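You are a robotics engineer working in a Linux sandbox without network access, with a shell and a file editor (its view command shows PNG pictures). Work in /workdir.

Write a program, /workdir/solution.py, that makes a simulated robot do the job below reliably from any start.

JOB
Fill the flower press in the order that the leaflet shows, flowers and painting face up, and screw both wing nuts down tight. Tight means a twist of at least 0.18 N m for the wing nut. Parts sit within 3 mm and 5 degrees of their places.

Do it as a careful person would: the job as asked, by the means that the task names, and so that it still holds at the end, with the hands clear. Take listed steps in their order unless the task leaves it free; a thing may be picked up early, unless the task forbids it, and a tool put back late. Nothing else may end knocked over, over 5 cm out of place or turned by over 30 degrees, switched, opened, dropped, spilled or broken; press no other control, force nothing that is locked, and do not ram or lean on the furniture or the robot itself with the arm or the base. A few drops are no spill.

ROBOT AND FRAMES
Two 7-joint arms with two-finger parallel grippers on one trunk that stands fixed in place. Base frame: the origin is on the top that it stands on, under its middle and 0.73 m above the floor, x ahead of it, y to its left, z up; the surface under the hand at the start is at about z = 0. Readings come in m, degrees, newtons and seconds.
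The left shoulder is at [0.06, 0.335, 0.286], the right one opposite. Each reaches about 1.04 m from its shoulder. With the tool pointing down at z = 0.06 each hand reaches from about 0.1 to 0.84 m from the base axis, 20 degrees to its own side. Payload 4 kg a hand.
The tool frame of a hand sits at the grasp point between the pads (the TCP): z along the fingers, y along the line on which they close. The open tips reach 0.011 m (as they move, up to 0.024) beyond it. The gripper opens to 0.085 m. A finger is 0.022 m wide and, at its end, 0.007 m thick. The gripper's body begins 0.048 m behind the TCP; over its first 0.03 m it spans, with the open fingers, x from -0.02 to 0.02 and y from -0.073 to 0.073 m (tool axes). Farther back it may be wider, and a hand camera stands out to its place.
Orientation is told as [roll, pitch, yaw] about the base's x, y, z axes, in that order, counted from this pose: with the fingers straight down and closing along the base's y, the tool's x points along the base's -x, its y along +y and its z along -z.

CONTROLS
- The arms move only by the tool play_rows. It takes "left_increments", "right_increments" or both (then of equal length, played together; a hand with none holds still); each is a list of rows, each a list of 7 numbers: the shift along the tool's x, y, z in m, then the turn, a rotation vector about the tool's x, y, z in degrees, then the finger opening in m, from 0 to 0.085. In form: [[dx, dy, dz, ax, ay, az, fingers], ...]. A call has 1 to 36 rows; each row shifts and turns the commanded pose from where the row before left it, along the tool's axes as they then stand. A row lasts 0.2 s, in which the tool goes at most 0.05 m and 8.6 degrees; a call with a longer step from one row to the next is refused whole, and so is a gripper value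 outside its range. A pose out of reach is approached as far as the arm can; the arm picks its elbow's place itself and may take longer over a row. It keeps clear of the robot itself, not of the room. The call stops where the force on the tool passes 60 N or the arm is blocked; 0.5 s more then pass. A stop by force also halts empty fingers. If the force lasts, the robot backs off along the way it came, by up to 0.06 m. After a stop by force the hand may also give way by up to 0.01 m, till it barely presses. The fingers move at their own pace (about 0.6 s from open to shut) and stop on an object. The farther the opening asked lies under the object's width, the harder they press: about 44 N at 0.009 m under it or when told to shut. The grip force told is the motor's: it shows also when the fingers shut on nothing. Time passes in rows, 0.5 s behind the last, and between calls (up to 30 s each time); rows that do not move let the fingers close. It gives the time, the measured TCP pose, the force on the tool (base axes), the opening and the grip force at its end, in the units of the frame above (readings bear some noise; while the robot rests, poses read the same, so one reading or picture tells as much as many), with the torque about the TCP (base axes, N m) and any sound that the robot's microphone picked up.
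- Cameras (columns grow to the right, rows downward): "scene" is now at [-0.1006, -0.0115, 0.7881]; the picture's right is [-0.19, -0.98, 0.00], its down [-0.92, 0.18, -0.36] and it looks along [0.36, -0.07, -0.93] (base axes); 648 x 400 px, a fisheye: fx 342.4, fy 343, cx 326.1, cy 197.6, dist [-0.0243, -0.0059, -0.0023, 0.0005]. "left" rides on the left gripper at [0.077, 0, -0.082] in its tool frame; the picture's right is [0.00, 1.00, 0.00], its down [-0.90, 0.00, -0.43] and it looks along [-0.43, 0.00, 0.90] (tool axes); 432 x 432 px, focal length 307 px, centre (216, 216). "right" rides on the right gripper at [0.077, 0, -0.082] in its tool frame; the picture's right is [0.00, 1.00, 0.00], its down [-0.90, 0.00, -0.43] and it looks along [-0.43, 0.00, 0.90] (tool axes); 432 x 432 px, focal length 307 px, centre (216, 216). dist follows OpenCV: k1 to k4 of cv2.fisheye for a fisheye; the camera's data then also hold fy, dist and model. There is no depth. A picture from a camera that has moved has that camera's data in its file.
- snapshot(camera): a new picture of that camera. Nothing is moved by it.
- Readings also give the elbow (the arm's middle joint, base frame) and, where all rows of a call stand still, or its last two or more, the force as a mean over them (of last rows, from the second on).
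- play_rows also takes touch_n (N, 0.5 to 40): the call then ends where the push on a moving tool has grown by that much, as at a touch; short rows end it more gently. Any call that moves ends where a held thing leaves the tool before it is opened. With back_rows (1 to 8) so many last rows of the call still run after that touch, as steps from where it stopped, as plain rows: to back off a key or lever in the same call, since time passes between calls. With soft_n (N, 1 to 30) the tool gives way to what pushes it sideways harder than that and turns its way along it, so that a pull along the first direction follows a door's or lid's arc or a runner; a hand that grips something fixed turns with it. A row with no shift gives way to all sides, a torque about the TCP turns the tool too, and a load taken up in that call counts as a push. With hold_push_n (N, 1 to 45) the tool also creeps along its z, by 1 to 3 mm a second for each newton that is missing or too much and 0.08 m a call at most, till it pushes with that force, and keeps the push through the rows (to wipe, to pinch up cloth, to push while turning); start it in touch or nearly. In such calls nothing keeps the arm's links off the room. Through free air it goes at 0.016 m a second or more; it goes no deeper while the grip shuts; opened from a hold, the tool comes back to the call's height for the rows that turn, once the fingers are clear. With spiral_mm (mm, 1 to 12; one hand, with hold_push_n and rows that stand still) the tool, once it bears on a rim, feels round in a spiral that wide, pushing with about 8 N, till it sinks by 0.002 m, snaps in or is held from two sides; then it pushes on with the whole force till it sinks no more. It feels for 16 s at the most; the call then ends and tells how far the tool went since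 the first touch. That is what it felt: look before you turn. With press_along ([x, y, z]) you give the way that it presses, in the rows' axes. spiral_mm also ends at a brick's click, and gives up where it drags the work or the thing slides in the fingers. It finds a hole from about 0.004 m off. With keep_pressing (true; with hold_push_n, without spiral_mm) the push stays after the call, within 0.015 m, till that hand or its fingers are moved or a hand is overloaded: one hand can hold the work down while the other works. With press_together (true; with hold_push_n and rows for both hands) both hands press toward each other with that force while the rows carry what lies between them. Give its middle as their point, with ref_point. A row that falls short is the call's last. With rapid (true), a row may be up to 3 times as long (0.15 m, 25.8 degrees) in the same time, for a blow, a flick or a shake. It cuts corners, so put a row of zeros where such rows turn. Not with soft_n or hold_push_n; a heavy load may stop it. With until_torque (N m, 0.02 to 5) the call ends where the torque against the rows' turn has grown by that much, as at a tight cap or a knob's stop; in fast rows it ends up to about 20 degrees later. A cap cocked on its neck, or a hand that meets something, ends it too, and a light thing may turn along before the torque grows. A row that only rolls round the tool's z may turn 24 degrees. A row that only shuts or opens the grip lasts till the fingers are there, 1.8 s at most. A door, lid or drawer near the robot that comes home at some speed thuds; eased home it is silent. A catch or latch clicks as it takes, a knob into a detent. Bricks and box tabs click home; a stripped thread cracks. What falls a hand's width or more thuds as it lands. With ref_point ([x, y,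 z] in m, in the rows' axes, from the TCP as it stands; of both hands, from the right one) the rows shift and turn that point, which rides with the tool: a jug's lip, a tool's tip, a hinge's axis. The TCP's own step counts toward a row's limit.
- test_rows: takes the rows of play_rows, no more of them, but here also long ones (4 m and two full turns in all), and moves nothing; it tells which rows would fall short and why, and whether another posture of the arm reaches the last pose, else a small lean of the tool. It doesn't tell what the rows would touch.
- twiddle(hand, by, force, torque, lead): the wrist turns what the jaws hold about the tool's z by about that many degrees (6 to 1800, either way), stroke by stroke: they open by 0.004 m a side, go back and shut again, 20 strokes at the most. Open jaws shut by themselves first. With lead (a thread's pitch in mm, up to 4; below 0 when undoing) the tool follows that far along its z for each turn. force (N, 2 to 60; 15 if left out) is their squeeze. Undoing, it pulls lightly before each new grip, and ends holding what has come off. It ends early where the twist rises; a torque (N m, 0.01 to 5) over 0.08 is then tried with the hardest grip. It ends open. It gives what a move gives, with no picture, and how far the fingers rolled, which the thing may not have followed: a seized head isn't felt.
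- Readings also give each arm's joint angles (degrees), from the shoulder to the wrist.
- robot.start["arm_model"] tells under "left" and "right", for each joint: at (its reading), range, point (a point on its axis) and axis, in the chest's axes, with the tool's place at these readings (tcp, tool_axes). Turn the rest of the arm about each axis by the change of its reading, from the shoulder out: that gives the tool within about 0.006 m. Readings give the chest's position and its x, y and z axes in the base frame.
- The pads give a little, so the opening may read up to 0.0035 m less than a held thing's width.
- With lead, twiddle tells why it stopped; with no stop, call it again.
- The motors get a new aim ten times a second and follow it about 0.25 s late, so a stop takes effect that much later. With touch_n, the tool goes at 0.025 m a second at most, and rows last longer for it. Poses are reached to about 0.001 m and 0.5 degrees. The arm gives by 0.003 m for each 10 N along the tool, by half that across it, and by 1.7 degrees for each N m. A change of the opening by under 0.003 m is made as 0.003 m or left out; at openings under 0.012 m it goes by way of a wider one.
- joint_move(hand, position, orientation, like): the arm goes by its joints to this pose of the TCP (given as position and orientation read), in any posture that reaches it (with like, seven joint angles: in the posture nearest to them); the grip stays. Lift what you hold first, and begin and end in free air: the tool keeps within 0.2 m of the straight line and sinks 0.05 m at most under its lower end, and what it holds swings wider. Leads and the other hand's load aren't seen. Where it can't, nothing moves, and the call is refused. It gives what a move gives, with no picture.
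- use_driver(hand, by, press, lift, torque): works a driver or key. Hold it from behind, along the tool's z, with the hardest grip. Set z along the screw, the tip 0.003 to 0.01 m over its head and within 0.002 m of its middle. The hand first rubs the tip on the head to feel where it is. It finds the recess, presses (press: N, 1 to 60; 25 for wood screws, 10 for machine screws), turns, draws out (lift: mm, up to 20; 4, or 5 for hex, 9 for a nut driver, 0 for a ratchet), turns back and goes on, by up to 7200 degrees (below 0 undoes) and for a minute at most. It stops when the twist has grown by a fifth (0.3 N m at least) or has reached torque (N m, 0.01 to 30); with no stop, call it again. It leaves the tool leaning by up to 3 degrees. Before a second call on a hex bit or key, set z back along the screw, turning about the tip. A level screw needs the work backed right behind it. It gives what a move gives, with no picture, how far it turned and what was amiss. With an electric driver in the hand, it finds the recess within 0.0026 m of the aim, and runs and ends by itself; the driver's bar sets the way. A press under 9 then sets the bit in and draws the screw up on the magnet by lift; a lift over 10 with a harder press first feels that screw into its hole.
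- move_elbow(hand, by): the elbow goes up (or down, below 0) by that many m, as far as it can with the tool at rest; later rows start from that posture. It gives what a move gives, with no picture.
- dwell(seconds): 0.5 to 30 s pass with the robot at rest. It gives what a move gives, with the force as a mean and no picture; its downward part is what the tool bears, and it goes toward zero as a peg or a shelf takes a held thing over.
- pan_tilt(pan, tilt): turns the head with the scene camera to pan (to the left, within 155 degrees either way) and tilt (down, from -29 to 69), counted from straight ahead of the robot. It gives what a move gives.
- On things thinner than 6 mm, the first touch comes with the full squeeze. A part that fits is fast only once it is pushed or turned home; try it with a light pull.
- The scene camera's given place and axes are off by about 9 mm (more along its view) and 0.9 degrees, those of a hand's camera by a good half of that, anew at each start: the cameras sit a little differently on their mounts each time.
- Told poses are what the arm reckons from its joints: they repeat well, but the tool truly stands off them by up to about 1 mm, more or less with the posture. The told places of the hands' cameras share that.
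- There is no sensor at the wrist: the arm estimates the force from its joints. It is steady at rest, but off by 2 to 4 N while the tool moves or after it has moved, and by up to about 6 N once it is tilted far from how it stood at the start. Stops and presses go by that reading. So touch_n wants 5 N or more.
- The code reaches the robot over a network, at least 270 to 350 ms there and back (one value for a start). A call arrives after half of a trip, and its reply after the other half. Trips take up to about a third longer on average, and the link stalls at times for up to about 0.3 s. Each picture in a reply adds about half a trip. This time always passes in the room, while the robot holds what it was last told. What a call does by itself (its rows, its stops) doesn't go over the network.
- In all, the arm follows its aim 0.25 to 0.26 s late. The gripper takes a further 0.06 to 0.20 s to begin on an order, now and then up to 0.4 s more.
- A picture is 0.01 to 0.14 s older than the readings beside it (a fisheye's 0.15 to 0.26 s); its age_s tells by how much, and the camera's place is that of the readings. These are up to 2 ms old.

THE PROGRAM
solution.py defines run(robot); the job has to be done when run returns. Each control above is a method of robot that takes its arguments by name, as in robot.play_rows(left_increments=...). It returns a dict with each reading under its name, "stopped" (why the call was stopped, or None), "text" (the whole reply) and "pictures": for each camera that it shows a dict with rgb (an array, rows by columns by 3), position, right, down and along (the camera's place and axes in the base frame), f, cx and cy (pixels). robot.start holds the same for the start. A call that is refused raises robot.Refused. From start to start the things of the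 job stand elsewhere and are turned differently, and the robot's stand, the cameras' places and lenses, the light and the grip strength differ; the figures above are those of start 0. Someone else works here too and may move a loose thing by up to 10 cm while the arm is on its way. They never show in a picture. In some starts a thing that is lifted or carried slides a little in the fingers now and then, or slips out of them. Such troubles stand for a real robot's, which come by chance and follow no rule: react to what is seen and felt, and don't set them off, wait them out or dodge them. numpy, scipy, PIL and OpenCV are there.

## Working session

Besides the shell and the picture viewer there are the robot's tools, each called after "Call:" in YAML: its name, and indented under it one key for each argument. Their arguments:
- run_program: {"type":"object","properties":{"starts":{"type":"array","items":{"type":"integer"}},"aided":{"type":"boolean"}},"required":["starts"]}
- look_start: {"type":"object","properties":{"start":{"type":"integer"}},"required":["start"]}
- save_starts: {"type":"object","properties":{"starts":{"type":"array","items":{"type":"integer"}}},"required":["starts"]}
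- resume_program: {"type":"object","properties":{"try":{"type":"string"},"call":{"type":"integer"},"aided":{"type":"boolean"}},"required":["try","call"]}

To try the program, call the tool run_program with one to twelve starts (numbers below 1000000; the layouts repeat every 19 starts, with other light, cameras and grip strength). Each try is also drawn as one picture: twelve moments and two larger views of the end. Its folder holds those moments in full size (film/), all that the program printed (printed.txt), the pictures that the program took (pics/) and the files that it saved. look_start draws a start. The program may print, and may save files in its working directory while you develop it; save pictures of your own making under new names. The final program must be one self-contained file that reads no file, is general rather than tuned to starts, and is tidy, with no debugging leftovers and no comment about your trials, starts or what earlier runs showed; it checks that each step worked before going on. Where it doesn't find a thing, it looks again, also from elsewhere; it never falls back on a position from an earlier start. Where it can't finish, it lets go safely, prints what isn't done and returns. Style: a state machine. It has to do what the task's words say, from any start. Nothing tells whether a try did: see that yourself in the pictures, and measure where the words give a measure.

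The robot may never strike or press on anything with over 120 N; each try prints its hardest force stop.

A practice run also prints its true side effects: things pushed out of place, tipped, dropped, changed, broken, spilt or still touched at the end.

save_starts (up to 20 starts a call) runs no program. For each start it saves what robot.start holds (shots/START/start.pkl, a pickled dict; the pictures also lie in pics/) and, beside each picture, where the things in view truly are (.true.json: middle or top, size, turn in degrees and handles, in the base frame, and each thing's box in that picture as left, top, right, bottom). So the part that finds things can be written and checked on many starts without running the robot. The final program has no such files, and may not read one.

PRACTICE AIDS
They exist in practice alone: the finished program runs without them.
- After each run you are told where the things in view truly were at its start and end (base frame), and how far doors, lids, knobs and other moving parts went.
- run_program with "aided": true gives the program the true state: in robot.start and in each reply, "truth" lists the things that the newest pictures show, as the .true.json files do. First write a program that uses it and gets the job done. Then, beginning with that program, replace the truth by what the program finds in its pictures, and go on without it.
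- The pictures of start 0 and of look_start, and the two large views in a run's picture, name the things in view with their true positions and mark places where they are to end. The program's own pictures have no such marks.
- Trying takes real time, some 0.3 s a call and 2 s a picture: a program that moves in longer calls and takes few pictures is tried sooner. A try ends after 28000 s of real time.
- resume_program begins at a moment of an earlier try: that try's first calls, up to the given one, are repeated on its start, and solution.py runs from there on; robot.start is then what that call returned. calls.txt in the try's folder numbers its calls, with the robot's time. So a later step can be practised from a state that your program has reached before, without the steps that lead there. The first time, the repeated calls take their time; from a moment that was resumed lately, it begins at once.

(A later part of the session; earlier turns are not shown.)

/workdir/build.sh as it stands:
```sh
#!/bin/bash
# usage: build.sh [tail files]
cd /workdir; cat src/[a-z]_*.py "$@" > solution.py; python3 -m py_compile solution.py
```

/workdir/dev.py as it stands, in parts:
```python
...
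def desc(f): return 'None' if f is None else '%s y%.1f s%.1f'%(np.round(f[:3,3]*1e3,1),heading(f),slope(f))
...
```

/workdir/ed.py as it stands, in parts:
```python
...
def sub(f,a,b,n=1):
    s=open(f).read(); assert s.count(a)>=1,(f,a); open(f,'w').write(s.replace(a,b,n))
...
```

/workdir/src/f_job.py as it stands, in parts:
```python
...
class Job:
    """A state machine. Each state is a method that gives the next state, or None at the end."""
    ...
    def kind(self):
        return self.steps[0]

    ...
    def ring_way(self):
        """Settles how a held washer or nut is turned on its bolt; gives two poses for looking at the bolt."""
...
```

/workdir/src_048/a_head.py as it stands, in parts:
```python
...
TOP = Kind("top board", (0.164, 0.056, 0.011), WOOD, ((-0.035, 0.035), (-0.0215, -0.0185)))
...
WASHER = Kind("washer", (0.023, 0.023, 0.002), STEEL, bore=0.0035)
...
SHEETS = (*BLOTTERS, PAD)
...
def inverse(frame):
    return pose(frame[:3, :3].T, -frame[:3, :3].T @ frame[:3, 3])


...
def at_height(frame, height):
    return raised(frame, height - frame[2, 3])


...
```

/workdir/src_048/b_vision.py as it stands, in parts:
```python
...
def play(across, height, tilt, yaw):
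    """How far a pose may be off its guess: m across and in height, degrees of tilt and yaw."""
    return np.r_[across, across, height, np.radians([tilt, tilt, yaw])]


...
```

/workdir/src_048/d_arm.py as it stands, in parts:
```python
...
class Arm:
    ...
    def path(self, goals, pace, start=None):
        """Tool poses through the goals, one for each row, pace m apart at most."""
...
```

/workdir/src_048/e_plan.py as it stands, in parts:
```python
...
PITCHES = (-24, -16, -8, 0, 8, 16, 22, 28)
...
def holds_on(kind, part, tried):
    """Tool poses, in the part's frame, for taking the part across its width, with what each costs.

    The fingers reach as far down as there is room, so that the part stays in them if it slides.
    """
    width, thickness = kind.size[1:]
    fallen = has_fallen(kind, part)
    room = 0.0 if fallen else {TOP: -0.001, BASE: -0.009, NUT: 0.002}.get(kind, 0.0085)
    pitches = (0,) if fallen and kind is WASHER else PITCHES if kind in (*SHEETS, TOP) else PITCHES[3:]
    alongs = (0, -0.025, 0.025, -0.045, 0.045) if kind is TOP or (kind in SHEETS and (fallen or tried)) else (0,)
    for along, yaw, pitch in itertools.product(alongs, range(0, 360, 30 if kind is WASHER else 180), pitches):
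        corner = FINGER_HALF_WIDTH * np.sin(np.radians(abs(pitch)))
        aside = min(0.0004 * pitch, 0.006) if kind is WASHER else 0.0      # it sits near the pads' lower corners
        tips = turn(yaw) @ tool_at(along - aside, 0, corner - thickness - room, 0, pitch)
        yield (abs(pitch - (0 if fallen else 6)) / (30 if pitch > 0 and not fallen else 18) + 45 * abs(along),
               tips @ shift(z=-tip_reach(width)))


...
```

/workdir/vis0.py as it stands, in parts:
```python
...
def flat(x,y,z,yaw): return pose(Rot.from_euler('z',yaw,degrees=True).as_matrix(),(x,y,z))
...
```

```bash
cd /workdir && cat src/c_find.py; cat x13.py x14.py dev.py
```

```text
# ---------------------------------------------------------------- finding parts

WORK_AREA = ((0.02, 0.62), (-0.82, 0.92))
CELL, FINE_CELL = 0.0025, 0.0007
ALL_FLOORS = (0.0, 0.011, 0.02, 0.032, 0.044, 0.055, 0.067)


def patch_scores(layers, size):
    """How well a patch of this size stands out on all four sides, at each cell.

    The layers are likeness, likeness weighted by brightness, and being in view.
    """
    length, width = (2 * int(round(side / CELL / 2 - 0.7)) + 1 for side in size[:2])
    mean = lambda window: cv2.blur(layers, window, borderType=cv2.BORDER_CONSTANT)
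    inside = mean((length, width))
    in_view = np.maximum(inside[..., 2], 1e-3)
    level = np.maximum(inside[..., 1], 1e-3) / in_view
    contrasts = []
    for strip, away, axis in ((mean((length, 2)), width // 2 + 3, 0), (mean((2, width)), length // 2 + 3, 1)):
        for outside in (np.roll(strip, -away, axis), np.roll(strip, away - 1, axis)):
            contrast = 1 - outside[..., 1] / np.maximum(outside[..., 2], 1e-3) / level
            contrasts.append(np.where(outside[..., 2] > 0.3, contrast, 0.3))
    contrast = (np.min(contrasts, 0) + np.mean(contrasts, 0)) / 2
    return inside[..., 0] / np.sqrt(in_view) * contrast * (in_view > 0.55)


def candidates(view, kind, height, blinds=(), least=0.25):
    """Level poses at which a patch of this kind's tint and size stands out, best first."""
    points = grid(*(np.arange(*span, CELL) for span in WORK_AREA), height)
    seen = view.sees(points, blinds)
    colours = view.colours(points)
    member = likeness(colours, kind.tint) * seen
    rows, columns = np.nonzero(cv2.blur(member, (9, 9)) > 0.5)
    if not len(rows):
        return []
    layers = np.dstack([member, member * np.exp(2 * colours[..., 2]), seen]).astype(np.float32)
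    middle = np.array([columns.min() + columns.max(), rows.min() + rows.max()]) / 2
    side = int(np.hypot(np.ptp(columns), np.ptp(rows))) + 50
    found = []
    for yaw in range(0, 180, 5):
        axes = turn(yaw)[:2, :2]
        to_grid = np.c_[axes, middle - axes @ [side / 2, side / 2]]
        score = patch_scores(cv2.warpAffine(layers, to_grid, (side, side),
                                            flags=cv2.INTER_LINEAR | cv2.WARP_INVERSE_MAP), kind.size)
        for row, column in np.argwhere((score > least) & (score == cv2.dilate(score, np.ones((15, 15))))):
            x, y = points[0, 0, :2] + CELL * (to_grid @ [column, row, 1])
            found.append((score[row, column], x, y, yaw))
    best = []
    for _, x, y, yaw in sorted(found, reverse=True):
        if not any(slab(other, kind.size, 0.012).covers((x, y)) for other in best):
            best.append(shift(x, y, height) @ turn(yaw))
    return best


def painted_share(view, frame, kind, xs, ys, blinds=()):
    """The share of a patch of the face that lacks the kind's tint; nan where it is out of view."""
    points = apply(frame, grid(np.linspace(*xs, 24), np.linspace(*ys, 12)))
    seen = view.sees(points, blinds)
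    if seen.mean() < 0.4:
        return np.nan
    return 1 - likeness(view.colours(points), kind.tint, 0.15)[seen].mean()


def head_first(view, frame, kind):
    """The frame with x towards the head of the picture on the face, or None if none shows."""
    ways = (frame, frame @ turn(180))
    shares = [painted_share(view, way, kind, *kind.mark) for way in ways]
    return ways[int(np.argmax(shares))] if abs(shares[0] - shares[1]) > 0.12 else None


def along_wings(view, frame):
    """A nut's frame with y along its wings, and how clearly their crests stand out."""
    yaws = np.arange(-90, 90, 3)
    crest = np.array([[aside, side * r, z] for aside in (0, -0.003, 0.003)
                      for r, z in WING_CREST for side in (-1, 1)])
    on, *beside = np.split(view.colours(np.array([apply(frame @ turn(yaw), crest) for yaw in yaws])), 3, axis=1)
    contrast = np.min([np.tanh(np.linalg.norm((on - off) * [3, 3, 1.5], axis=2)) for off in beside], 0)
    steel = likeness(on, STEEL, 0.17) - sum(likeness(off, STEEL, 0.17) for off in beside) / 4
    score = (contrast + steel).mean(1) / 2
    score = sum(weight * np.roll(score, by) for by, weight in enumerate((1, 2, 3, 2, 1), -2)) / 9
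    return frame @ turn(yaws[score.argmax()]), score.max()


def has_edges(kind, fit, expected):
    """Whether the edges of this kind of part were found where the fit has them."""
    if kind in RINGS:
        # A bare peg looks much like a washer, so one that isn't expected has to show more of its rim.
        return fit.shows("rim", 8, 0.8 if kind is WASHER and not expected else 0.6) and fit.shows("bore", 12, 0.6)
    details = ("bolt+", "bolt-") if kind is BASE else ("hole+", "hole-")
    shown = [fit.shows(label, 6, 0.45) for label in details if fit.support(label)[0] >= 6]
    return (fit.shows("", 50, 0.7) and fit.shows("side", 25, 0.6) and fit.shows("end", 6, 0.6)
            and any(shown) and (all(shown) or kind is BASE))


def shows_held(kind, fit):
    """Whether enough of a part in the fingers was found to tell how it sits."""
    if kind in RINGS:
        return fit.shows("", 24, 0.55) and fit.shows("rim", 6, 0.4)
    return fit.shows("", 40, 0.65) and (fit.shows("hole", 12, 0.45) or fit.shows("end", 6, 0.6))


def shows_press(fit):
    return fit.shows("", 50, 0.65) and sum(fit.shows(label, 15) for label in ("side", "bolt+", "bolt-")) > 1


def has_colours(kind, view, frame, blinds=()):
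    """Whether the face at this frame has this kind's tint, and as much paint as it should."""
    if kind in RINGS:
        face = circle_edge((0, 0, 0), (kind.bore + kind.size[0] / 2) / 2, FACE_EDGE, "").point
        red, blue, light = np.median(view.colours(apply(frame, face)[None])[0], 0)
        grey, mirrors_the_hand = 0.06 < red < 0.45 and -0.14 < blue < 0.3, light < -0.55
        return grey or mirrors_the_hand or not has_fallen(kind, frame)
    length, width = 0.45 * kind.size[0], 0.42 * kind.size[1]
    painted = painted_share(view, frame, kind, (-length, length), (-width, width), blinds)
    return (0.08 < painted < 0.55) if kind is TOP else painted < (0.25 if kind is PAD else 0.65)


def usual_floor(kind):
    """The height of what a loose part of this kind is laid out on."""
    return PEG_HEIGHT if kind in RINGS else REST_HEIGHT if kind in SHEETS else 0.0


def has_fallen(kind, part):
    return abs(part[2, 3] - kind.size[2] - usual_floor(kind)) > 0.004 or slope(part) > 3


def along_sight(view, frame, height):
    """The frame, shifted along the camera's line of sight to this height."""
    sight = frame[:3, 3] - view.eye
    return pose(frame[:3, :3], view.eye + sight * (height - view.eye[2]) / sight[2])


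def measure_part(views, kind, guess, blinds=(), expected=False):
    """The fit of a loose part that lies near guess, level if that fits, or None."""
    attempts, reaches = (play(0.01, 0.004, 0.3, 5), play(0.015, 0.015, 10, 6)), (9, 6, 3.5, 2.5, 2)
    on_peg = kind in RINGS and not has_fallen(kind, guess)
    if kind in RINGS:
        attempts = (play(0.003, 0.0004 if on_peg else 0.006, 0.3, 0.3), play(0.003, 0.006, 10, 0.3))
        reaches = (5, 3, 2, 2)
    for slack in attempts:
        fit = fit_outline(views, part_model(kind), guess, slack, reaches, blinds)
        if (has_edges(kind, fit, expected) and has_colours(kind, views[0], fit.frame, blinds)
                and -0.008 < fit.frame[2, 3] - kind.size[2] < 0.075):
            if on_peg and len(views) == 1 and -0.004 < fit.frame[2, 3] - guess[2, 3] < 0.01 and slope(fit.frame) < 8:
                # Glare makes a ring look larger, and so nearer, than it is.
                fit.frame = levelled(along_sight(views[0], fit.frame, guess[2, 3]))
            if kind is NUT:
                fit.frame, clearness = along_wings(views[0], fit.frame)
                return fit if clearness > 0.45 else None
            return fit
    return None


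def triangulate(views, kind, frame, blinds=()):
    """The fit of a part that the first view shows at this frame, though at no sure height, or None."""
    guesses = [along_sight(views[0], frame, floor + kind.size[2]) for floor in np.arange(0, 0.072, 0.005)]
    fits = [fit for guess in guesses if (fit := measure_part(views, kind, guess, blinds))]
    return max(fits, key=lambda fit: fit.support()[1] - slope(fit.frame) / 50, default=None)


def lies_on_press(view, kind, place, press):
    """Whether a layer or washer is seen at its place on the press."""
    if kind is WASHER:
        model, edge = part_model(kind), "rim"
    else:
        model, edge = lambda eye: Outline.join(slab_outline(kind, eye)), "side"
    fit = fit_outline([view], model, place, play(0.001, 0.0004, 0.15, 0.7), (4, 2.5, 2), bolt_boxes(press))
    return (fit.shows(edge, 12, 0.5) and apart(fit.frame, place) < 0.004
            and (kind is WASHER or has_colours(kind, view, fit.frame)))


def measure_board(views, guesses):
    """The level frame of the top board on the press, near one of these guesses, or None."""
    fits = [fit_outline(views, board_outline, guess, play(0.005, 0.001, 0.3, 3)) for guess in guesses]
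    fits = [fit for fit in fits if fit.shows("side", 14, 0.7) and fit.shows("", 14, 0.7)]
    return levelled(max(fits, key=lambda fit: np.prod(fit.support())).frame) if fits else None


def measure_nut(views, guess):
    """The x, y of a nut that sits on a bolt near guess, or None. Opposite views cancel each other's error."""
    places = []
    for view in views:
        fits = [fit_outline([view], part_model(NUT), guess, play(0.003, 0.0002, 0.3, 0.3), (6, 4, 2.5, 2),
                            start=guess @ shift(x, y)) for x, y in itertools.product((-0.003, 0, 0.003), repeat=2)]
        fit = max(fits, key=lambda fit: fit.support()[1])
        if fit.shows("rim", 10, 0.6) and fit.shows("bore", 10, 0.6):
            places.append(fit.frame[:2, 3])
    return np.mean(places, 0) if places else None


def measure_bolt(views, foot, stack):
    """The frame of the foot of a bare bolt that stands near this one, or None."""
    def model(eye):
        face = circle_edge((0, 0, BOLT_LENGTH), BOLT_RADIUS - BOLT_CHAMFER, FACE_EDGE, "face")
        return Outline.join([face, *bolt_outline(0, stack + 0.006, eye)[:3]])

    fits = [fit_outline(views, model, foot, play(0.002, 0.0015, 0.05, 0.05), (2.5, 2, 2), start=foot @ shift(x, y))
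            for x, y in itertools.product(np.linspace(-0.003, 0.003, 7), (-0.001, 0, 0.001))]
    fit = max(fits, key=lambda fit: fit.support("face")[1] + fit.support()[1])
    return fit.frame if fit.shows("", 25, 0.5) else None


def ring_candidates(view, kind, height, blinds=()):
    """Level poses at which the picture has edges like this kind of ring's two circles, best first."""
    rays = unit((grid((0, view.image.shape[1]), (0, view.image.shape[0]))[..., :2].reshape(4, 2) - view.centre)
                / view.focal @ view.camera[:3, :2].T + view.camera[:3, 2])
    corners = view.eye[:2] + rays[:, :2] * ((height - view.eye[2]) / np.minimum(rays[:, 2:], -0.6))
    points = grid(*(np.arange(low, high, FINE_CELL) for low, high in zip(corners.min(0), corners.max(0))), height)
    colours = cv2.GaussianBlur(view.colours(points) * np.float32([2, 2, 1]), (0, 0), 0.7)
    along_y, along_x = np.gradient(colours, axis=(0, 1))
    strength = (along_x ** 2 + along_y ** 2).sum(-1) + 0.03 ** 2
    seen = view.sees(points, blinds)
    edges = (along_x ** 2 - along_y ** 2, 2 * along_x * along_y)
    offsets = grid(*[np.arange(-20, 21) * FINE_CELL] * 2)
    radii, angles = np.linalg.norm(offsets, axis=-1), 2 * np.arctan2(offsets[..., 1], offsets[..., 0])
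    circles = [np.exp(-((radii - radius) / FINE_CELL) ** 2) for radius in (kind.bore, kind.size[0] / 2)]
    weights = 0.3 * circles[0] / circles[0].sum() + 0.7 * circles[1] / circles[1].sum()
    score = sum(cv2.filter2D(edge.sum(-1) / strength * seen, -1, weights * wave(angles))
                for edge, wave in zip(edges, (np.cos, np.sin)))
    peaks = (score > 0.42) & (score == cv2.dilate(score, np.ones((15, 15))))
    return [shift(*point) for point in points[peaks][np.argsort(-score[peaks])[:4]]]


def spot_parts(view, kind, blinds=(), floors=None):
    """Fits of the loose parts of this kind in the view, on floors of these heights or the usual one."""
    search = ring_candidates if kind in RINGS else candidates
    guesses = [guess for floor in floors or [usual_floor(kind)]
               for guess in search(view, kind, floor + kind.size[2], blinds)]
    fits = []
    for guess in guesses:
        fit = None if any(apart(guess, other.frame) < 0.012 for other in fits) else measure_part(
            [view], kind, guess, blinds)
        if fit and all(apart(fit.frame, other.frame) > 0.02 for other in fits):
            fits.append(fit)
    return fits


def spot_press(view, top, stack, bare, blinds=()):
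    """The base's frame under a stack of this height with this kind of part on top, or None."""
    for guess in candidates(view, top, BASE.size[2] + stack, blinds):
        if top is TOP:
            board = measure_board([view], [guess])
            if board is not None:
                return raised(board, -stack)
        else:
            fit = fit_outline([view], press_model(stack, bare), raised(guess, -stack), play(0.01, 0.002, 0.3, 5))
            if shows_press(fit):
                return fit.frame
    return None


def table_room(views, press):
    """Gives a function that tells how far some points keep from whatever isn't bare table or behind this box."""
    points = grid(*(np.arange(*span, CELL) for span in WORK_AREA))
    shown = np.array([view.sees(points, [press]) for view in views])
    green = np.array([likeness(view.colours(points), (0, 0)) > 0.5 for view in views])
    bare = (shown & green).any(0) | (~shown.any(0) & np.any([view.sees(points) for view in views], 0))
    without_specks = cv2.morphologyEx(bare.astype(np.uint8), cv2.MORPH_CLOSE, np.ones((4, 4)))
    distances = CELL * cv2.distanceTransform(without_specks, cv2.DIST_L2, 3)

    def room(places):
        columns, rows = np.round((places[:, :2] - points[0, 0, :2]) / CELL).astype(int).T
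        return distances[rows.clip(0, len(distances) - 1), columns.clip(0, distances.shape[1] - 1)].min()
    return room


def likely_places(view, kind, blinds=()):
    """Rough poses of this kind of part in a picture from afar, the likeliest first."""
    places = candidates(view, kind, usual_floor(kind) + kind.size[2], blinds, least=0.3 if kind in BLOTTERS else 0.5)
    if kind in (TOP, BASE, PAD):
        painted = lambda place: painted_share(view, place, kind, (-0.04, 0.04), (-0.018, 0.018)) > 0.1
        places = [place for place in places if painted(place) == (kind is TOP)]
    return places[:4]

# ---- drop test
import random
random.seed(int(time.time()))
DROPPED=set()
_carry=Job.carry
def carry(self):
    n=len(self.steps)
    if n not in DROPPED:
        DROPPED.add(n)
        arm=self.grip.arm
        tool=side_looks(self.grip,self.kind,self.placed(),self.press,press_model(self.stack,self.bare[NUT]))[0]
        way=arm.path([at_height(arm.aim,tool[2,3]),tool],0.035)
        k=random.randint(2,len(way)-1)
        arm.play(way[:k+1]+[way[k]])
        NOTES.append('DROP %s at %s'%(self.kind.name,desc(arm.aim@inverse(self.grip.hold))))
        o=arm.opening; arm.opening=o+0.012; arm.holding=False; arm.play([arm.aim]*3); arm.opening=o; arm.holding=True
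        arm.play([arm.aim]*4)
    return _carry(self)
carry.__name__='carry'
Job.carry=carry
_finish=Job.finish
def finish(self):
    if len(self.steps)>5:
        NOTES.append('SKIP '+self.kind.name); self.steps.pop(0); return self.next_step
    return _finish(self)
Job.finish=finish
_ns=Job.next_step
def next_step(self):
    if self.kind in RINGS: return _finish(self)
    return _ns(self)
Job.next_step=next_step
_fp=Job.find_part
def find_part(self):
    r=_fp(self)
    if self.lost_at is not None:
        t=self.arms[0].robot.r.snapshot(camera='left' if not self.arms[0].parked else 'right').get('truth')
        t=t.get('things') if isinstance(t,dict) else t
        NOTES.append('FOUND %s  truth %s'%(desc(self.part),[(x['name'],x.get('centre'),x.get('yaw'),x.get('tilt'),x.get('foot_top_z')) for x in (t or []) if 'centre' in x and np.linalg.norm(np.array(x['centre'])[:2]-self.part[:2,3])<0.03]))
    return r
find_part.__name__='find_part'
Job.find_part=find_part

def run(robot):
    c=Counted(robot); JOB[0]=j=Job(c); a=j.arms[0]; j.arms[1].park()
    c.pan_tilt(pan=20,tilt=54)
    def truth(name,cam=None):
        out=[]
        for cam in ('left','scene'):
            T=robot.snapshot(camera=cam)['truth']; T=T['things'] if isinstance(T,dict) else T
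            out=[t for t in T if name in t['name'] and t['centre'][1]>0]
            if out: return out[0]
    def rd(): return 'z%.1f F%.0f w%.1f f%.0f'%(a.reading('position')[2]*1e3,a.reading('force')[2],a.reading('grip_width')*1e3,a.reading('finger_force'))
    def slow(T,p=.005): a.play(a.path([T],p)+[T]*3)
    p=[.377,.096]; a.opening=.037; yaw=17
    a.go(tool_at(*p,.12,yaw)); a.go(tool_at(*p,.0365,yaw)); a.set_fingers(.019); print('peg',rd()); a.go(tool_at(*p,.12,yaw))
    p=[.42,.28]; a.go(tool_at(*p,.12,yaw)); a.go(tool_at(*p,.026,yaw)); a.set_fingers(.04); a.go(tool_at(*p,.1,yaw))
    t=truth('washer'); print(t); p=t['centre'][:2]; yaw=0
    for pitch in (20,40,60,0):
      def tool(p,z):
        t=tool_at(p[0],p[1],z,yaw,pitch)
        return max([t@shift(s*.011,0,-tip_reach(.023)) for s in((-1,1) if pitch else (0,))],key=lambda f:f[2,3])
      for dz in (.0003,-.0007,-.003,'push'):
        try:
          a.opening=.031; a.go(tool(p,.07)); t=truth('washer')
          if t: p=t['centre'][:2]
          a.go(tool(p,.012)); slow(tool(p,.0003 if dz=='push' else dz)); o='p%d %s nominal %.1f: '%(pitch,dz,tool(p,0)[2,3]*1e3)+rd()
          if dz=='push':
              for w in (.031,.026,.019):
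                  a.opening=w; a.reply=c.play_rows(left_increments=[[0]*6+[w]]*4,hold_push_n=15); o+=' | '+rd()
              a.aim=a.measured()
          else: a.set_fingers(.019); o+=' | '+rd()
          slow(tool(p,.02)); t=truth('washer'); print(o,'| up',rd(),t and (t['centre'],t['tilt']))
          slow(tool(p,.002)); a.set_fingers(.034); a.go(tool(p,.02))
        except Trouble as e: print(pitch,dz,e)
    a.go(tool(p,.1))


# ---- development tail
import pickle,time,traceback
np.set_printoptions(precision=2,suppress=True,linewidth=200)
LOG=[]; STATE=['']; LAST={}
def desc(f): return 'None' if f is None else '%s y%.1f s%.1f'%(np.round(f[:3,3]*1e3,1),heading(f),slope(f))
def sup(f): return ' '.join('%s%d/%.2f'%(l,*f.support(l)) for l in sorted({str(x) for m in f.matches for x in m.outline.label}))
_look=Arm.look
def look(self):
    v=_look(self); LOG.append((STATE[0],self.name,dict(rgb=v.image.astype(np.uint8),right=v.told[:3,0],down=v.told[:3,1],along=v.told[:3,2],position=v.told[:3,3],f=v.told_focal[0],cx=v.centre[0],cy=v.centre[1]),self.reading('grip_width'),self.mount.copy(),self.table,snap(JOB[0]))); return v
Arm.look=look
_roll=Arm.roll
def roll(self,a,p):
    t=_roll(self,a,p); LAST.setdefault('rolls',[]).append((round(a),t)); return t
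Arm.roll=roll
_fo=fit_outline
def fit_outline(*a,**k):
    LAST['fit']=f=_fo(*a,**k); return f
JOB=[None]
def snap(j):
    g=j.grip; t=j.turning
    return dict(leaflet=j.leaflet,press=j.press,stack=j.stack,layers=[k.name for k in j.layers],steps=[k.name for k in j.steps],part=j.part,grip=g and (g.arm.name,g.hold.copy(),g.target),places={k.name:v for k,v in j.places.items()},
      arms=[(a.mount,a.table,a.opening,a.holding,a.parked,a.aim) for a in j.arms],turning=t and (t.arm.name,t.end,t.span,t.stroke,t.way_out,t.tight),extra={k:(copy.deepcopy(v) if k!='bare' else {q.name:list(w) for q,w in v.items()}) for k,v in vars(j).items() if k in EXTRA},trouble=type(j.trouble).__name__)
EXTRA=('bare','troubles','on_bolt','strokes','idle_torques','origin','lost_at','failed_takes','home')
def wrap(name):
    f=getattr(Job,name)
    def g(self,*a):
        STATE[0]=name; n0=len(LOG); LAST['rolls']=[]
        STATES.append((name,NCALL[0],snap(self)))
        try: return f(self,*a)
        except Exception as e:
            NOTES.append('!!! %s: %r'%(name,e))
            if not isinstance(e,Trouble): NOTES.append('!!! '+traceback.format_exc()[-400:].replace('\n',' | '))
            raise
        finally:
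            t=max(x.reply['time'] for x in self.arms); s=''
            try:
              if name=='plan': s='%s %s %s pitch %.0f cost %.1f'%(self.kind.name,desc(self.part),self.grip.arm.name,slope(self.grip.hold),self.grip.cost)
              if name=='approach': s=desc(self.part)
              if name=='take': s='w %.4f f %.1f hold %s'%(self.grip.arm.reading('grip_width'),self.grip.arm.reading('finger_force'),desc(self.grip.hold))
              if name in('carry','carry_ring'): s='%s hold %s'%(desc(self.press),desc(self.grip.hold))
              if name in('line_up','thread','set_nut'): s='hold %s %s'%(desc(self.grip.hold),sup(LAST['fit']))
              if name=='set_nut': s='dz %.1f '%((self.part[2,3]-self.press[2,3]-NUT_SEAT)*1e3)+s
              if name=='plan_slide': s='%s -> %s %s pitch %.0f'%(desc(self.press),desc(self.slide[-1]),self.grip.arm.name,slope(self.grip.hold))
              if name=='plan_turning': s='%s span %d j7 %.0f'%(self.turning.arm.name,self.turning.span,self.turning.arm.reading('joint angles')[6])
              if name=='steady_press': o=self.other(self.turning.arm); s='%s'%np.round(o.coordinates(o.aim,o.twist(o.aim)),2) if self.turning.way_out else 'NO STOP'
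              if name=='inspect_nut': s='%s gap %.1f'%(desc(self.press),self.gap*1e3)
              if name in("survey_press","slide_press","check_room"): s=desc(self.press)
              if name in('tighten','run_down'): s='idle %.2f %s w%.4f'%(np.mean(self.idle_torques),' '.join('%d:%.2f'%r for r in LAST['rolls']).replace('0.','.'),self.turning.arm.reading('grip_width'))
              if name=='check_place': s=sup(LAST['fit'])
            except Exception as e: s='?'+repr(e)
            NOTES.append('%.0f c%d %s [%d:%d] %s'%(t,NCALL[0],name,n0,len(LOG),s))
    g.__name__=name; setattr(Job,name,g)
T00=time.time();CALLS=[];NOTES=[];STATES=[];NCALL=[0]
for n in 'read_leaflet calibrate_cameras find_press find_part plan approach take carry carry_ring line_up thread lay_down check_place set_nut check_room plan_slide slide_press plan_turning inspect_nut steady_press pinch_wings run_down tighten end_stroke leave_nut survey_press put_back go_on recover finish'.split():
    if hasattr(Job,n): wrap(n)
class Counted:
    def __init__(s,r): s.r=r
    def __getattr__(s,n):
        a=getattr(s.r,n)
        if callable(a) and n!='Refused':
            def f(*x,**k):
                NCALL[0]+=1
                if NCALL[0]>1500 or time.time()-T00>3000: raise SystemExit
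                r=a(*x,**k)
                if n!='snapshot': CALLS.append('#%d %s %s %s\n%s'%(NCALL[0],STATE[0],n,{q:(len(v) if 'increments' in q else v) for q,v in k.items()},r['text']))
                return r
            return f
        return a
RESUME=None
def restore(j,name,e):
    K={k.name:k for k in (*SHEETS,TOP,BASE,BLOCK,*RINGS)}
    j.leaflet,j.press,j.part=e['leaflet'],e['press'],e['part']; j.layers=[K[n] for n in e['layers']]
    j.steps=[K[n] for n in e['steps']]; j.places={K[n]:v for n,v in e['places'].items()}
    for a,s in zip(j.arms,e['arms']):
        a.mount,a.table,a.opening,a.holding,a.parked,_=s; a.look()
    if e['grip']: j.grip=Grip(j.arms[e['grip'][0]=='right'],e['grip'][1],e['grip'][2],0)
    for k,v in e['extra'].items(): setattr(j,k,{K[n]:w for n,w in v.items()} if k=='bare' else v)
    if e.get('turning') and 'trouble' in e: j.turning=Turning(j.arms[e['turning'][0]=='right'],*e['turning'][1:])
    j.trouble={'Lost':Lost(),'Slipped':Lost(),'PressMoved':PressMoved()}.get(e.get('trouble'),Trouble())
    j.read_leaflet=getattr(j,name)
def before(j): pass
def after(j): pass
def run(robot):
    c=Counted(robot)
    if RESUME:
        NCALL[0]=RESUME[1]; c.start=c.dwell(seconds=.5)
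    JOB[0]=j=Job(c)
    if RESUME: restore(j,RESUME[0],RESUME[2])
    try: before(j); j.run(); after(j)
    finally:
        pickle.dump((LOG,STATES),open('log.pkl','wb')); open('replies.txt','w').write('\n'.join(CALLS)); open('notes.txt','w').write('\n'.join(NOTES)+'\n')
```

```bash
cd /workdir && cat ed.py && python3 - <<'E'
from ed import *
sub(P,'''    pitches = (0,) if fallen and kind is WASHER else PITCHES if kind in (*SHEETS, TOP) else PITCHES[3:]
''','''    pitches = PITCHES if kind in (*SHEETS, TOP) else PITCHES[-2:] if fallen and kind is WASHER else PITCHES[3:]
''')
sub(P,'''        aside = min(0.0004 * pitch, 0.006) if kind is WASHER else 0.0      # it sits near the pads' lower corners
''','''        # A washer sits near the pads' lower corners; only the very corners get beside one that lies flat.
        aside = 0.0 if kind is not WASHER else 0.0093 if fallen else min(0.0004 * pitch, 0.006)
''')
E
cat > x15.py <<'E'

# ---- ring drop test
import random
random.seed(int(time.time()))
DROPPED=set()
_carry=Job.carry_ring
def carry_ring(self):
    n=len(self.steps)
    if n not in DROPPED:
        DROPPED.add(n)
        arm=self.grip.arm
        tool=self.ring_way()[0]
        way=arm.path([at_height(arm.aim,tool[2,3]),tool],0.035)
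        k=random.randint(min(4,len(way)-1),len(way)-1)
        arm.play(way[:k+1]+[way[k]])
        NOTES.append('DROP %s at %s'%(self.kind.name,desc(arm.aim@inverse(self.grip.hold))))
        o=arm.opening; arm.opening=o+0.012; arm.holding=False; arm.play([arm.aim]*3); arm.opening=o; arm.holding=True
        arm.play([arm.aim]*4)
    return _carry(self)
carry_ring.__name__='carry_ring'
Job.carry_ring=carry_ring
_finish=Job.finish
_rl=Job.read_leaflet
def read_leaflet(self):
    r=_rl(self); self.steps=[TOP,WASHER,WASHER]; return r
read_leaflet.__name__='read_leaflet'
Job.read_leaflet=read_leaflet
_cr=Job.check_room
def check_room(self):
    return self.resume
check_room.__name__='check_room'
Job.check_room=check_room
_fp=Job.find_part
def find_part(self):
    r=_fp(self)
    if self.lost_at is not None:
        t=self.arms[0].robot.r.snapshot(camera='left' if not self.arms[0].parked else 'right').get('truth')
        t=t.get('things') if isinstance(t,dict) else t
        NOTES.append('FOUND %s  truth %s'%(desc(self.part),[(x['name'],x.get('centre'),x.get('yaw'),x.get('tilt'),x.get('foot_top_z')) for x in (t or []) if 'centre' in x and np.linalg.norm(np.array(x['centre'])[:2]-self.part[:2,3])<0.03]))
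    return r
find_part.__name__='find_part'
Job.find_part=find_part
E
./build.sh dev.py x15.py; cat nt.sh nn.sh
```

```text
A,B,CA,C,CL,D,P,J=['/workdir/src/'+n+'.py' for n in 'a_head b_vision c_calib c_find c_leaflet d_arm e_plan f_job'.split()]
def sub(f,a,b,n=1):
    s=open(f).read(); assert s.count(a)>=1,(f,a); open(f,'w').write(s.replace(a,b,n))
def between(f,a,b,new):
    s=open(f).read(); i=s.index(a); j=s.index(b,i) if b else len(s); open(f,'w').write(s[:i]+new+s[j:])
#!/bin/bash
# compact notes
grep -v "${2:-find_part\|approach\|lay_down}" /workdir/runs/$1/notes.txt | sed 's/bolt/b/g; s/side/s/g; s/end/e/g' | cut -c1-${3:-150}
#!/bin/bash
# nut notes, leaving out uneventful strokes
grep "set_nut\|slide\|plan_turning\|inspect_nut\|tighten\|!!!\|steady" runs/$1/notes.txt | sed 's/inspect_nut/I/; s/ s0.0//; s/nut bore/b/; s/Trouble//' | awk '{ if ($3=="I") { for(i=1;i<=NF;i++) if ($i ~ /^y/) y=substr($i,2)+0; d=y-py; if(d<0)d=-d; py=y; if (d<1.5 && (last=="I"||last=="tighten")) next }; if ($3=="tighten" && $0 !~ /-6:/) {last=$3; next}; last=$3; print }' | cut -c1-${2:-140}
```

Call:
run_program:
  starts: [0,3,5,8,11,14]
  aided: true

```text
start 0: the program ran to its end; ended at 371 s after 203 calls; force stops 0; side effects: none; picture: runs/050_start0/film.png
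truly, at the start (base frame, m): flower press base middle [0.294, -0.053, 0.034], turned 75.0 degrees; daisy blotter middle [0.222, 0.18, 0.018], turned -10.0 degrees; corrugated pad middle [0.246, -0.199, 0.018], turned -5.0 degrees; fern blotter middle [0.249, 0.337, 0.018], turned -10.0 degrees; corrugated pad middle [0.239, -0.279, 0.018], turned -5.0 degrees; pansy blotter middle [0.208, 0.101, 0.018], turned -10.0 degrees; corrugated pad middle [0.232, -0.358, 0.018], turned -5.0 degrees; poppy blotter middle [0.235, 0.258, 0.018], turned -10.0 degrees; corrugated pad middle [0.225, -0.438, 0.018], turned -5.0 degrees; painted top board middle [0.425, -0.031, 0.006], turned 93.0 degrees; steel washer middle [0.377, 0.096, 0.022], turned 107.0 degrees; steel washer middle [0.362, -0.328, 0.022], turned 124.0 degrees; wing nut middle [0.359, 0.153, 0.03], turned 107.0 degrees; wing nut middle [0.395, -0.378, 0.03], turned 124.0 degrees; peg block middle [0.368, 0.125, 0.013], turned -73.0 degrees; leaflet middle [0.62, -0.113, 0.133], turned -88.0 degrees
truly, at the end (base frame, m): flower press base middle [0.294, -0.053, 0.034], turned 75.0 degrees; daisy blotter middle [0.222, 0.18, 0.018], turned -10.0 degrees; corrugated pad middle [0.244, -0.199, 0.018], turned -5.0 degrees; fern blotter middle [0.249, 0.337, 0.018], turned -10.0 degrees; corrugated pad middle [0.252, -0.289, 0.018], turned 9.0 degrees; pansy blotter middle [0.208, 0.101, 0.018], turned -10.0 degrees; corrugated pad middle [0.229, -0.332, 0.016], turned -22.0 degrees; poppy blotter middle [0.235, 0.258, 0.018], turned -10.0 degrees; corrugated pad middle [0.224, -0.438, 0.018], turned -5.0 degrees; painted top board middle [0.295, -0.053, 0.022], turned 75.0 degrees; steel washer middle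 [0.322, -0.317, 0.001], turned 71.0 degrees; wing nut middle [0.396, -0.378, 0.03], turned 124.0 degrees; rim ring middle [0.363, -0.675, 0.007], turned -90.0 degrees; picture card middle [0.348, -0.82, 0.055], turned -90.0 degrees; picture card middle [0.398, -0.82, 0.055], turned -90.0 degrees; teal painting smock middle [0.499, 0.783, 0.024], its own corners (two of the hem, then the upper outer ends) [[0.512, 0.879, 0.005], [0.587, 0.697, 0.003], [0.523, 0.74, 0.008], [0.444, 0.778, 0.003]], the middle of its top edge [0.564, 0.807, 0.001], 20% lying open
carry_ring: the part has slipped out of the fingers
take: the fingers have missed the washer
take: the part has slipped out of the fingers
take: the fingers have missed the washer
take: the fingers have missed the washer
take: a finger has met something beside the washer
take: a finger has met something beside the washer
Not done: washer, washer

start 3: the program ran to its end; ended at 376 s after 213 calls; force stops 0; side effects: none; picture: runs/050_start3/film.png
truly, at the start (base frame, m): flower press base middle [0.2, 0.195, 0.034], turned 128.0 degrees; daisy blotter middle [0.266, 0.425, 0.018], turned -7.0 degrees; corrugated pad middle [0.268, -0.032, 0.018], turned -15.0 degrees; fern blotter middle [0.284, 0.584, 0.018], turned -7.0 degrees; corrugated pad middle [0.247, -0.11, 0.018], turned -15.0 degrees; pansy blotter middle [0.256, 0.345, 0.018], turned -7.0 degrees; corrugated pad middle [0.226, -0.187, 0.018], turned -15.0 degrees; poppy blotter middle [0.275, 0.504, 0.018], turned -7.0 degrees; corrugated pad middle [0.206, -0.264, 0.018], turned -15.0 degrees; painted top board middle [0.382, 0.15, 0.006], turned -47.0 degrees; steel washer middle [0.424, 0.371, 0.022],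 turned 100.0 degrees; steel washer middle [0.422, -0.027, 0.022], turned 106.0 degrees; wing nut middle [0.413, 0.43, 0.03], turned 100.0 degrees; wing nut middle [0.439, -0.084, 0.03], turned 106.0 degrees; peg block middle [0.431, -0.056, 0.013], turned -74.0 degrees; peg block middle [0.418, 0.4, 0.013], turned -80.0 degrees
truly, at the end (base frame, m): flower press base middle [0.2, 0.195, 0.034], turned 128.0 degrees; daisy blotter middle [0.266, 0.425, 0.018], turned -7.0 degrees; corrugated pad middle [0.268, -0.032, 0.018], turned -15.0 degrees; fern blotter middle [0.284, 0.584, 0.018], turned -7.0 degrees; corrugated pad middle [0.247, -0.11, 0.018], turned -15.0 degrees; pansy blotter middle [0.256, 0.345, 0.018], turned -7.0 degrees; corrugated pad middle [0.226, -0.187, 0.018], turned -15.0 degrees; poppy blotter middle [0.275, 0.504, 0.018], turned -7.0 degrees; corrugated pad middle [0.206, -0.264, 0.018], turned -15.0 degrees; painted top board middle [0.2, 0.195, 0.022], turned -52.0 degrees; steel washer middle [0.238, 0.147, 0.028], turned 29.0 degrees; steel washer middle [0.162, 0.244, 0.028], turned 19.0 degrees; picture card middle [0.348, -0.65, 0.055], turned -90.0 degrees; picture card middle [0.298, -0.65, 0.055], turned -90.0 degrees; picture card middle [0.348, -0.57, 0.055], turned -90.0 degrees; picture card middle [0.298, -0.57, 0.055], turned -90.0 degrees
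carry_ring: the part has slipped out of the fingers
take: the part has slipped out of the fingers
carry_ring: the part has slipped out of the fingers
take: the fingers have missed the washer
The press is filled and both wing nuts are tight.

start 5: the program ran to its end; ended at 395 s after 220 calls; force stops 0; side effects: none; picture: runs/050_start5/film.png
truly, at the start (base frame, m): flower press base middle [0.196, 0.06, 0.034], turned 161.0 degrees; daisy blotter middle [0.302, 0.257, 0.018], turned 22.0 degrees; corrugated pad middle [0.315, -0.158, 0.018], turned -5.0 degrees; fern blotter middle [0.243, 0.406, 0.018], turned 22.0 degrees; corrugated pad middle [0.308, -0.238, 0.018], turned -5.0 degrees; pansy blotter middle [0.332, 0.183, 0.018], turned 22.0 degrees; corrugated pad middle [0.302, -0.318, 0.018], turned -5.0 degrees; poppy blotter middle [0.273, 0.332, 0.018], turned 22.0 degrees; corrugated pad middle [0.295, -0.397, 0.018], turned -5.0 degrees; painted top board middle [0.393, -0.009, 0.006], turned -172.0 degrees; steel washer middle [0.472, 0.108, 0.022], turned 87.0 degrees; steel washer middle [0.46, -0.141, 0.022], turned 88.0 degrees; wing nut middle [0.476, 0.168, 0.03], turned 87.0 degrees; wing nut middle [0.457, -0.201, 0.03], turned 88.0 degrees; drying rest middle [0.288, 0.294, 0.008], turned -68.0 degrees; peg block middle [0.474, 0.138, 0.013], turned -93.0 degrees
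truly, at the end (base frame, m): flower press base middle [0.196, 0.06, 0.034], turned 161.0 degrees; daisy blotter middle [0.302, 0.257, 0.018], turned 22.0 degrees; corrugated pad middle [0.315, -0.158, 0.018], turned -5.0 degrees; fern blotter middle [0.243, 0.406, 0.018], turned 22.0 degrees; corrugated pad middle [0.308, -0.238, 0.018], turned -5.0 degrees; pansy blotter middle [0.332, 0.183, 0.018], turned 22.0 degrees; corrugated pad middle [0.302, -0.318, 0.018], turned -5.0 degrees; poppy blotter middle [0.273, 0.332, 0.018], turned 22.0 degrees; corrugated pad middle [0.295, -0.397, 0.018], turned -5.0 degrees; painted top board middle [0.196, 0.06, 0.022], turned -19.0 degrees; steel washer middle [0.255, 0.04, 0.028], turned 51.0 degrees; steel washer middle [0.138, 0.08, 0.028], turned 149.0 degrees; picture card middle [0.348, -0.72, 0.055], turned -90.0 degrees; picture card middle [0.398, -0.72, 0.055], turned -90.0 degrees; rim ring middle [0.363, -0.575, 0.007], turned -90.0 degrees; picture card middle [0.348, -0.8, 0.055], turned -90.0 degrees
carry_ring: the part has slipped out of the fingers
take: the part has slipped out of the fingers
take: the part has slipped out of the fingers
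carry_ring: the part has slipped out of the fingers
The press is filled and both wing nuts are tight.

start 8: the program ran to its end; ended at 399 s after 218 calls; force stops 0; side effects: none; picture: runs/050_start8/film.png
truly, at the start (base frame, m): flower press base middle [0.279, -0.013, 0.034], turned 10.0 degrees; daisy blotter middle [0.27, 0.2, 0.018], turned 5.0 degrees; corrugated pad middle [0.32, -0.254, 0.018], turned -3.0 degrees; fern blotter middle [0.256, 0.359, 0.018], turned 5.0 degrees; corrugated pad middle [0.316, -0.334, 0.018], turned -3.0 degrees; pansy blotter middle [0.277, 0.12, 0.018], turned 5.0 degrees; corrugated pad middle [0.311, -0.414, 0.018], turned -3.0 degrees; poppy blotter middle [0.263, 0.28, 0.018], turned 5.0 degrees; corrugated pad middle [0.306, -0.494, 0.018], turned -3.0 degrees; painted top board middle [0.435, -0.064, 0.006], turned 97.0 degrees; steel washer middle [0.435, 0.166, 0.022], turned 109.0 degrees; steel washer middle [0.481, -0.262, 0.022], turned 72.0 degrees; wing nut middle [0.416, 0.223, 0.03], turned 109.0 degrees; wing nut middle [0.463, -0.319, 0.03], turned 72.0 degrees; peg block middle [0.426, 0.194, 0.013], turned -71.0 degrees; peg block middle [0.472, -0.291, 0.013], turned -108.0 degrees
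truly, at the end (base frame, m): flower press base middle [0.28, -0.013, 0.034], turned 10.0 degrees; daisy blotter middle [0.27, 0.2, 0.018], turned 5.0 degrees; corrugated pad middle [0.32, -0.255, 0.018], turned -5.0 degrees; fern blotter middle [0.256, 0.359, 0.018], turned 5.0 degrees; corrugated pad middle [0.316, -0.334, 0.018], turned -3.0 degrees; pansy blotter middle [0.277, 0.12, 0.018], turned 5.0 degrees; corrugated pad middle [0.311, -0.414, 0.018], turned -3.0 degrees; poppy blotter middle [0.263, 0.28, 0.018], turned 5.0 degrees; corrugated pad middle [0.306, -0.494, 0.018], turned -3.0 degrees; painted top board middle [0.279, -0.013, 0.022], turned 10.0 degrees; steel washer middle [0.341, -0.002, 0.028], turned -43.0 degrees; rim ring middle [0.363, -0.675, 0.007], turned -90.0 degrees; picture card middle [0.348, -0.82, 0.055], turned -90.0 degrees; picture card middle [0.398, -0.82, 0.055], turned -90.0 degrees; teal painting smock middle [0.499, 0.783, 0.024], its own corners (two of the hem, then the upper outer ends) [[0.512, 0.879, 0.005], [0.587, 0.697, 0.003], [0.523, 0.74, 0.008], [0.444, 0.778, 0.003]], the middle of its top edge [0.564, 0.807, 0.001], 20% lying open; spindle knob middle [0.263, -0.84, 0.012], turned 90.0 degrees
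carry_ring: the part has slipped out of the fingers
take: the part has slipped out of the fingers
take: the fingers have missed the washer
take: the part has slipped out of the fingers
carry_ring: the part has slipped out of the fingers
The press is filled and both wing nuts are tight.

start 11: the program ran to its end; ended at 405 s after 214 calls; force stops 0; side effects: none; picture: runs/050_start11/film.png
truly, at the start (base frame, m): flower press base middle [0.312, -0.003, 0.034], turned -15.0 degrees; daisy blotter middle [0.244, 0.208, 0.018], turned -25.0 degrees; corrugated pad middle [0.222, -0.162, 0.018], turned 21.0 degrees; fern blotter middle [0.312, 0.352, 0.018], turned -25.0 degrees; corrugated pad middle [0.251, -0.236, 0.018], turned 21.0 degrees; pansy blotter middle [0.209, 0.135, 0.018], turned -25.0 degrees; corrugated pad middle [0.279, -0.311, 0.018], turned 21.0 degrees; poppy blotter middle [0.278, 0.28, 0.018], turned -25.0 degrees; corrugated pad middle [0.308, -0.386, 0.018], turned 21.0 degrees; painted top board middle [0.467, 0.067, 0.006], turned -81.0 degrees; steel washer middle [0.48, 0.205, 0.022], turned 79.0 degrees; steel washer middle [0.437, -0.231, 0.022], turned 65.0 degrees; wing nut middle [0.491, 0.264, 0.03], turned 79.0 degrees; wing nut middle [0.411, -0.286, 0.03], turned 65.0 degrees; peg block middle [0.486, 0.234, 0.013], turned -101.0 degrees; leaflet middle [0.638, 0.078, 0.133], turned -93.0 degrees
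truly, at the end (base frame, m): flower press base middle [0.311, -0.003, 0.034], turned -15.0 degrees; daisy blotter middle [0.244, 0.208, 0.018], turned -25.0 degrees; corrugated pad middle [0.222, -0.162, 0.018], turned 21.0 degrees; fern blotter middle [0.312, 0.352, 0.018], turned -25.0 degrees; corrugated pad middle [0.251, -0.236, 0.018], turned 21.0 degrees; pansy blotter middle [0.209, 0.135, 0.018], turned -25.0 degrees; corrugated pad middle [0.279, -0.311, 0.018], turned 21.0 degrees; poppy blotter middle [0.278, 0.28, 0.018], turned -25.0 degrees; corrugated pad middle [0.308, -0.386, 0.018], turned 21.0 degrees; painted top board middle [0.311, -0.002, 0.022], turned 165.0 degrees; steel washer middle [0.371, -0.019, 0.028], turned 41.0 degrees; steel washer middle [0.251, 0.013, 0.028], turned 128.0 degrees; picture card middle [0.348, -0.72, 0.055], turned -90.0 degrees; picture card middle [0.398, -0.72, 0.055], turned -90.0 degrees; rim ring middle [0.363, -0.575, 0.007], turned -90.0 degrees; picture card middle [0.348, -0.8, 0.055], turned -90.0 degrees
carry_ring: the part has slipped out of the fingers
take: the fingers have missed the washer
carry_ring: the part has slipped out of the fingers
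take: the fingers have missed the washer
The press is filled and both wing nuts are tight.

start 14: the program ran to its end; ended at 447 s after 245 calls; force stops 0; side effects: none; picture: runs/050_start14/film.png
truly, at the start (base frame, m): flower press base middle [0.177, -0.181, 0.034], turned 170.0 degrees; daisy blotter middle [0.203, 0.093, 0.018], turned -22.0 degrees; corrugated pad middle [0.307, -0.349, 0.018], turned -4.0 degrees; fern blotter middle [0.262, 0.241, 0.018], turned -22.0 degrees; corrugated pad middle [0.301, -0.428, 0.018], turned -4.0 degrees; pansy blotter middle [0.173, 0.019, 0.018], turned -22.0 degrees; corrugated pad middle [0.295, -0.508, 0.018], turned -4.0 degrees; poppy blotter middle [0.232, 0.167, 0.018], turned -22.0 degrees; corrugated pad middle [0.289, -0.588, 0.018], turned -4.0 degrees; painted top board middle [0.417, -0.126, 0.006], turned -14.0 degrees; steel washer middle [0.492, 0.02, 0.022], turned 64.0 degrees; steel washer middle [0.446, -0.248, 0.022], turned 91.0 degrees; wing nut middle [0.518, 0.074, 0.03], turned 64.0 degrees; wing nut middle [0.447, -0.308, 0.03], turned 91.0 degrees; peg block middle [0.505, 0.047, 0.013], turned -116.0 degrees; drying rest middle [0.217, 0.13, 0.008], turned -112.0 degrees
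truly, at the end (base frame, m): flower press base middle [0.178, -0.181, 0.034], turned 170.0 degrees; daisy blotter middle [0.203, 0.093, 0.018], turned -22.0 degrees; corrugated pad middle [0.307, -0.349, 0.018], turned -4.0 degrees; fern blotter middle [0.262, 0.241, 0.018], turned -22.0 degrees; corrugated pad middle [0.301, -0.428, 0.018], turned -4.0 degrees; pansy blotter middle [0.173, 0.019, 0.018], turned -22.0 degrees; corrugated pad middle [0.295, -0.508, 0.018], turned -4.0 degrees; poppy blotter middle [0.232, 0.167, 0.018], turned -22.0 degrees; corrugated pad middle [0.289, -0.588, 0.018], turned -4.0 degrees; painted top board middle [0.177, -0.181, 0.022], turned 170.0 degrees; steel washer middle [0.239, -0.192, 0.028], turned 46.0 degrees; steel washer middle [0.117, -0.171, 0.028], turned -60.0 degrees; teal painting smock middle [0.499, 0.683, 0.024], its own corners (two of the hem, then the upper outer ends) [[0.512, 0.779, 0.005], [0.587, 0.597, 0.003], [0.523, 0.64, 0.008], [0.444, 0.678, 0.003]], the middle of its top edge [0.564, 0.707, 0.001], 20% lying open; rim ring middle [0.363, -0.775, 0.007], turned -90.0 degrees; drying rest middle [0.298, -0.468, 0.008], turned -94.0 degrees; picture card middle [0.348, -0.92, 0.055], turned -90.0 degrees
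carry_ring: the part has slipped out of the fingers
take: the fingers have missed the washer
thread: the washer has met a bolt's tip
carry_ring: the part has slipped out of the fingers
take: the fingers have missed the washer
The press is filled and both wing nuts are tight.
```

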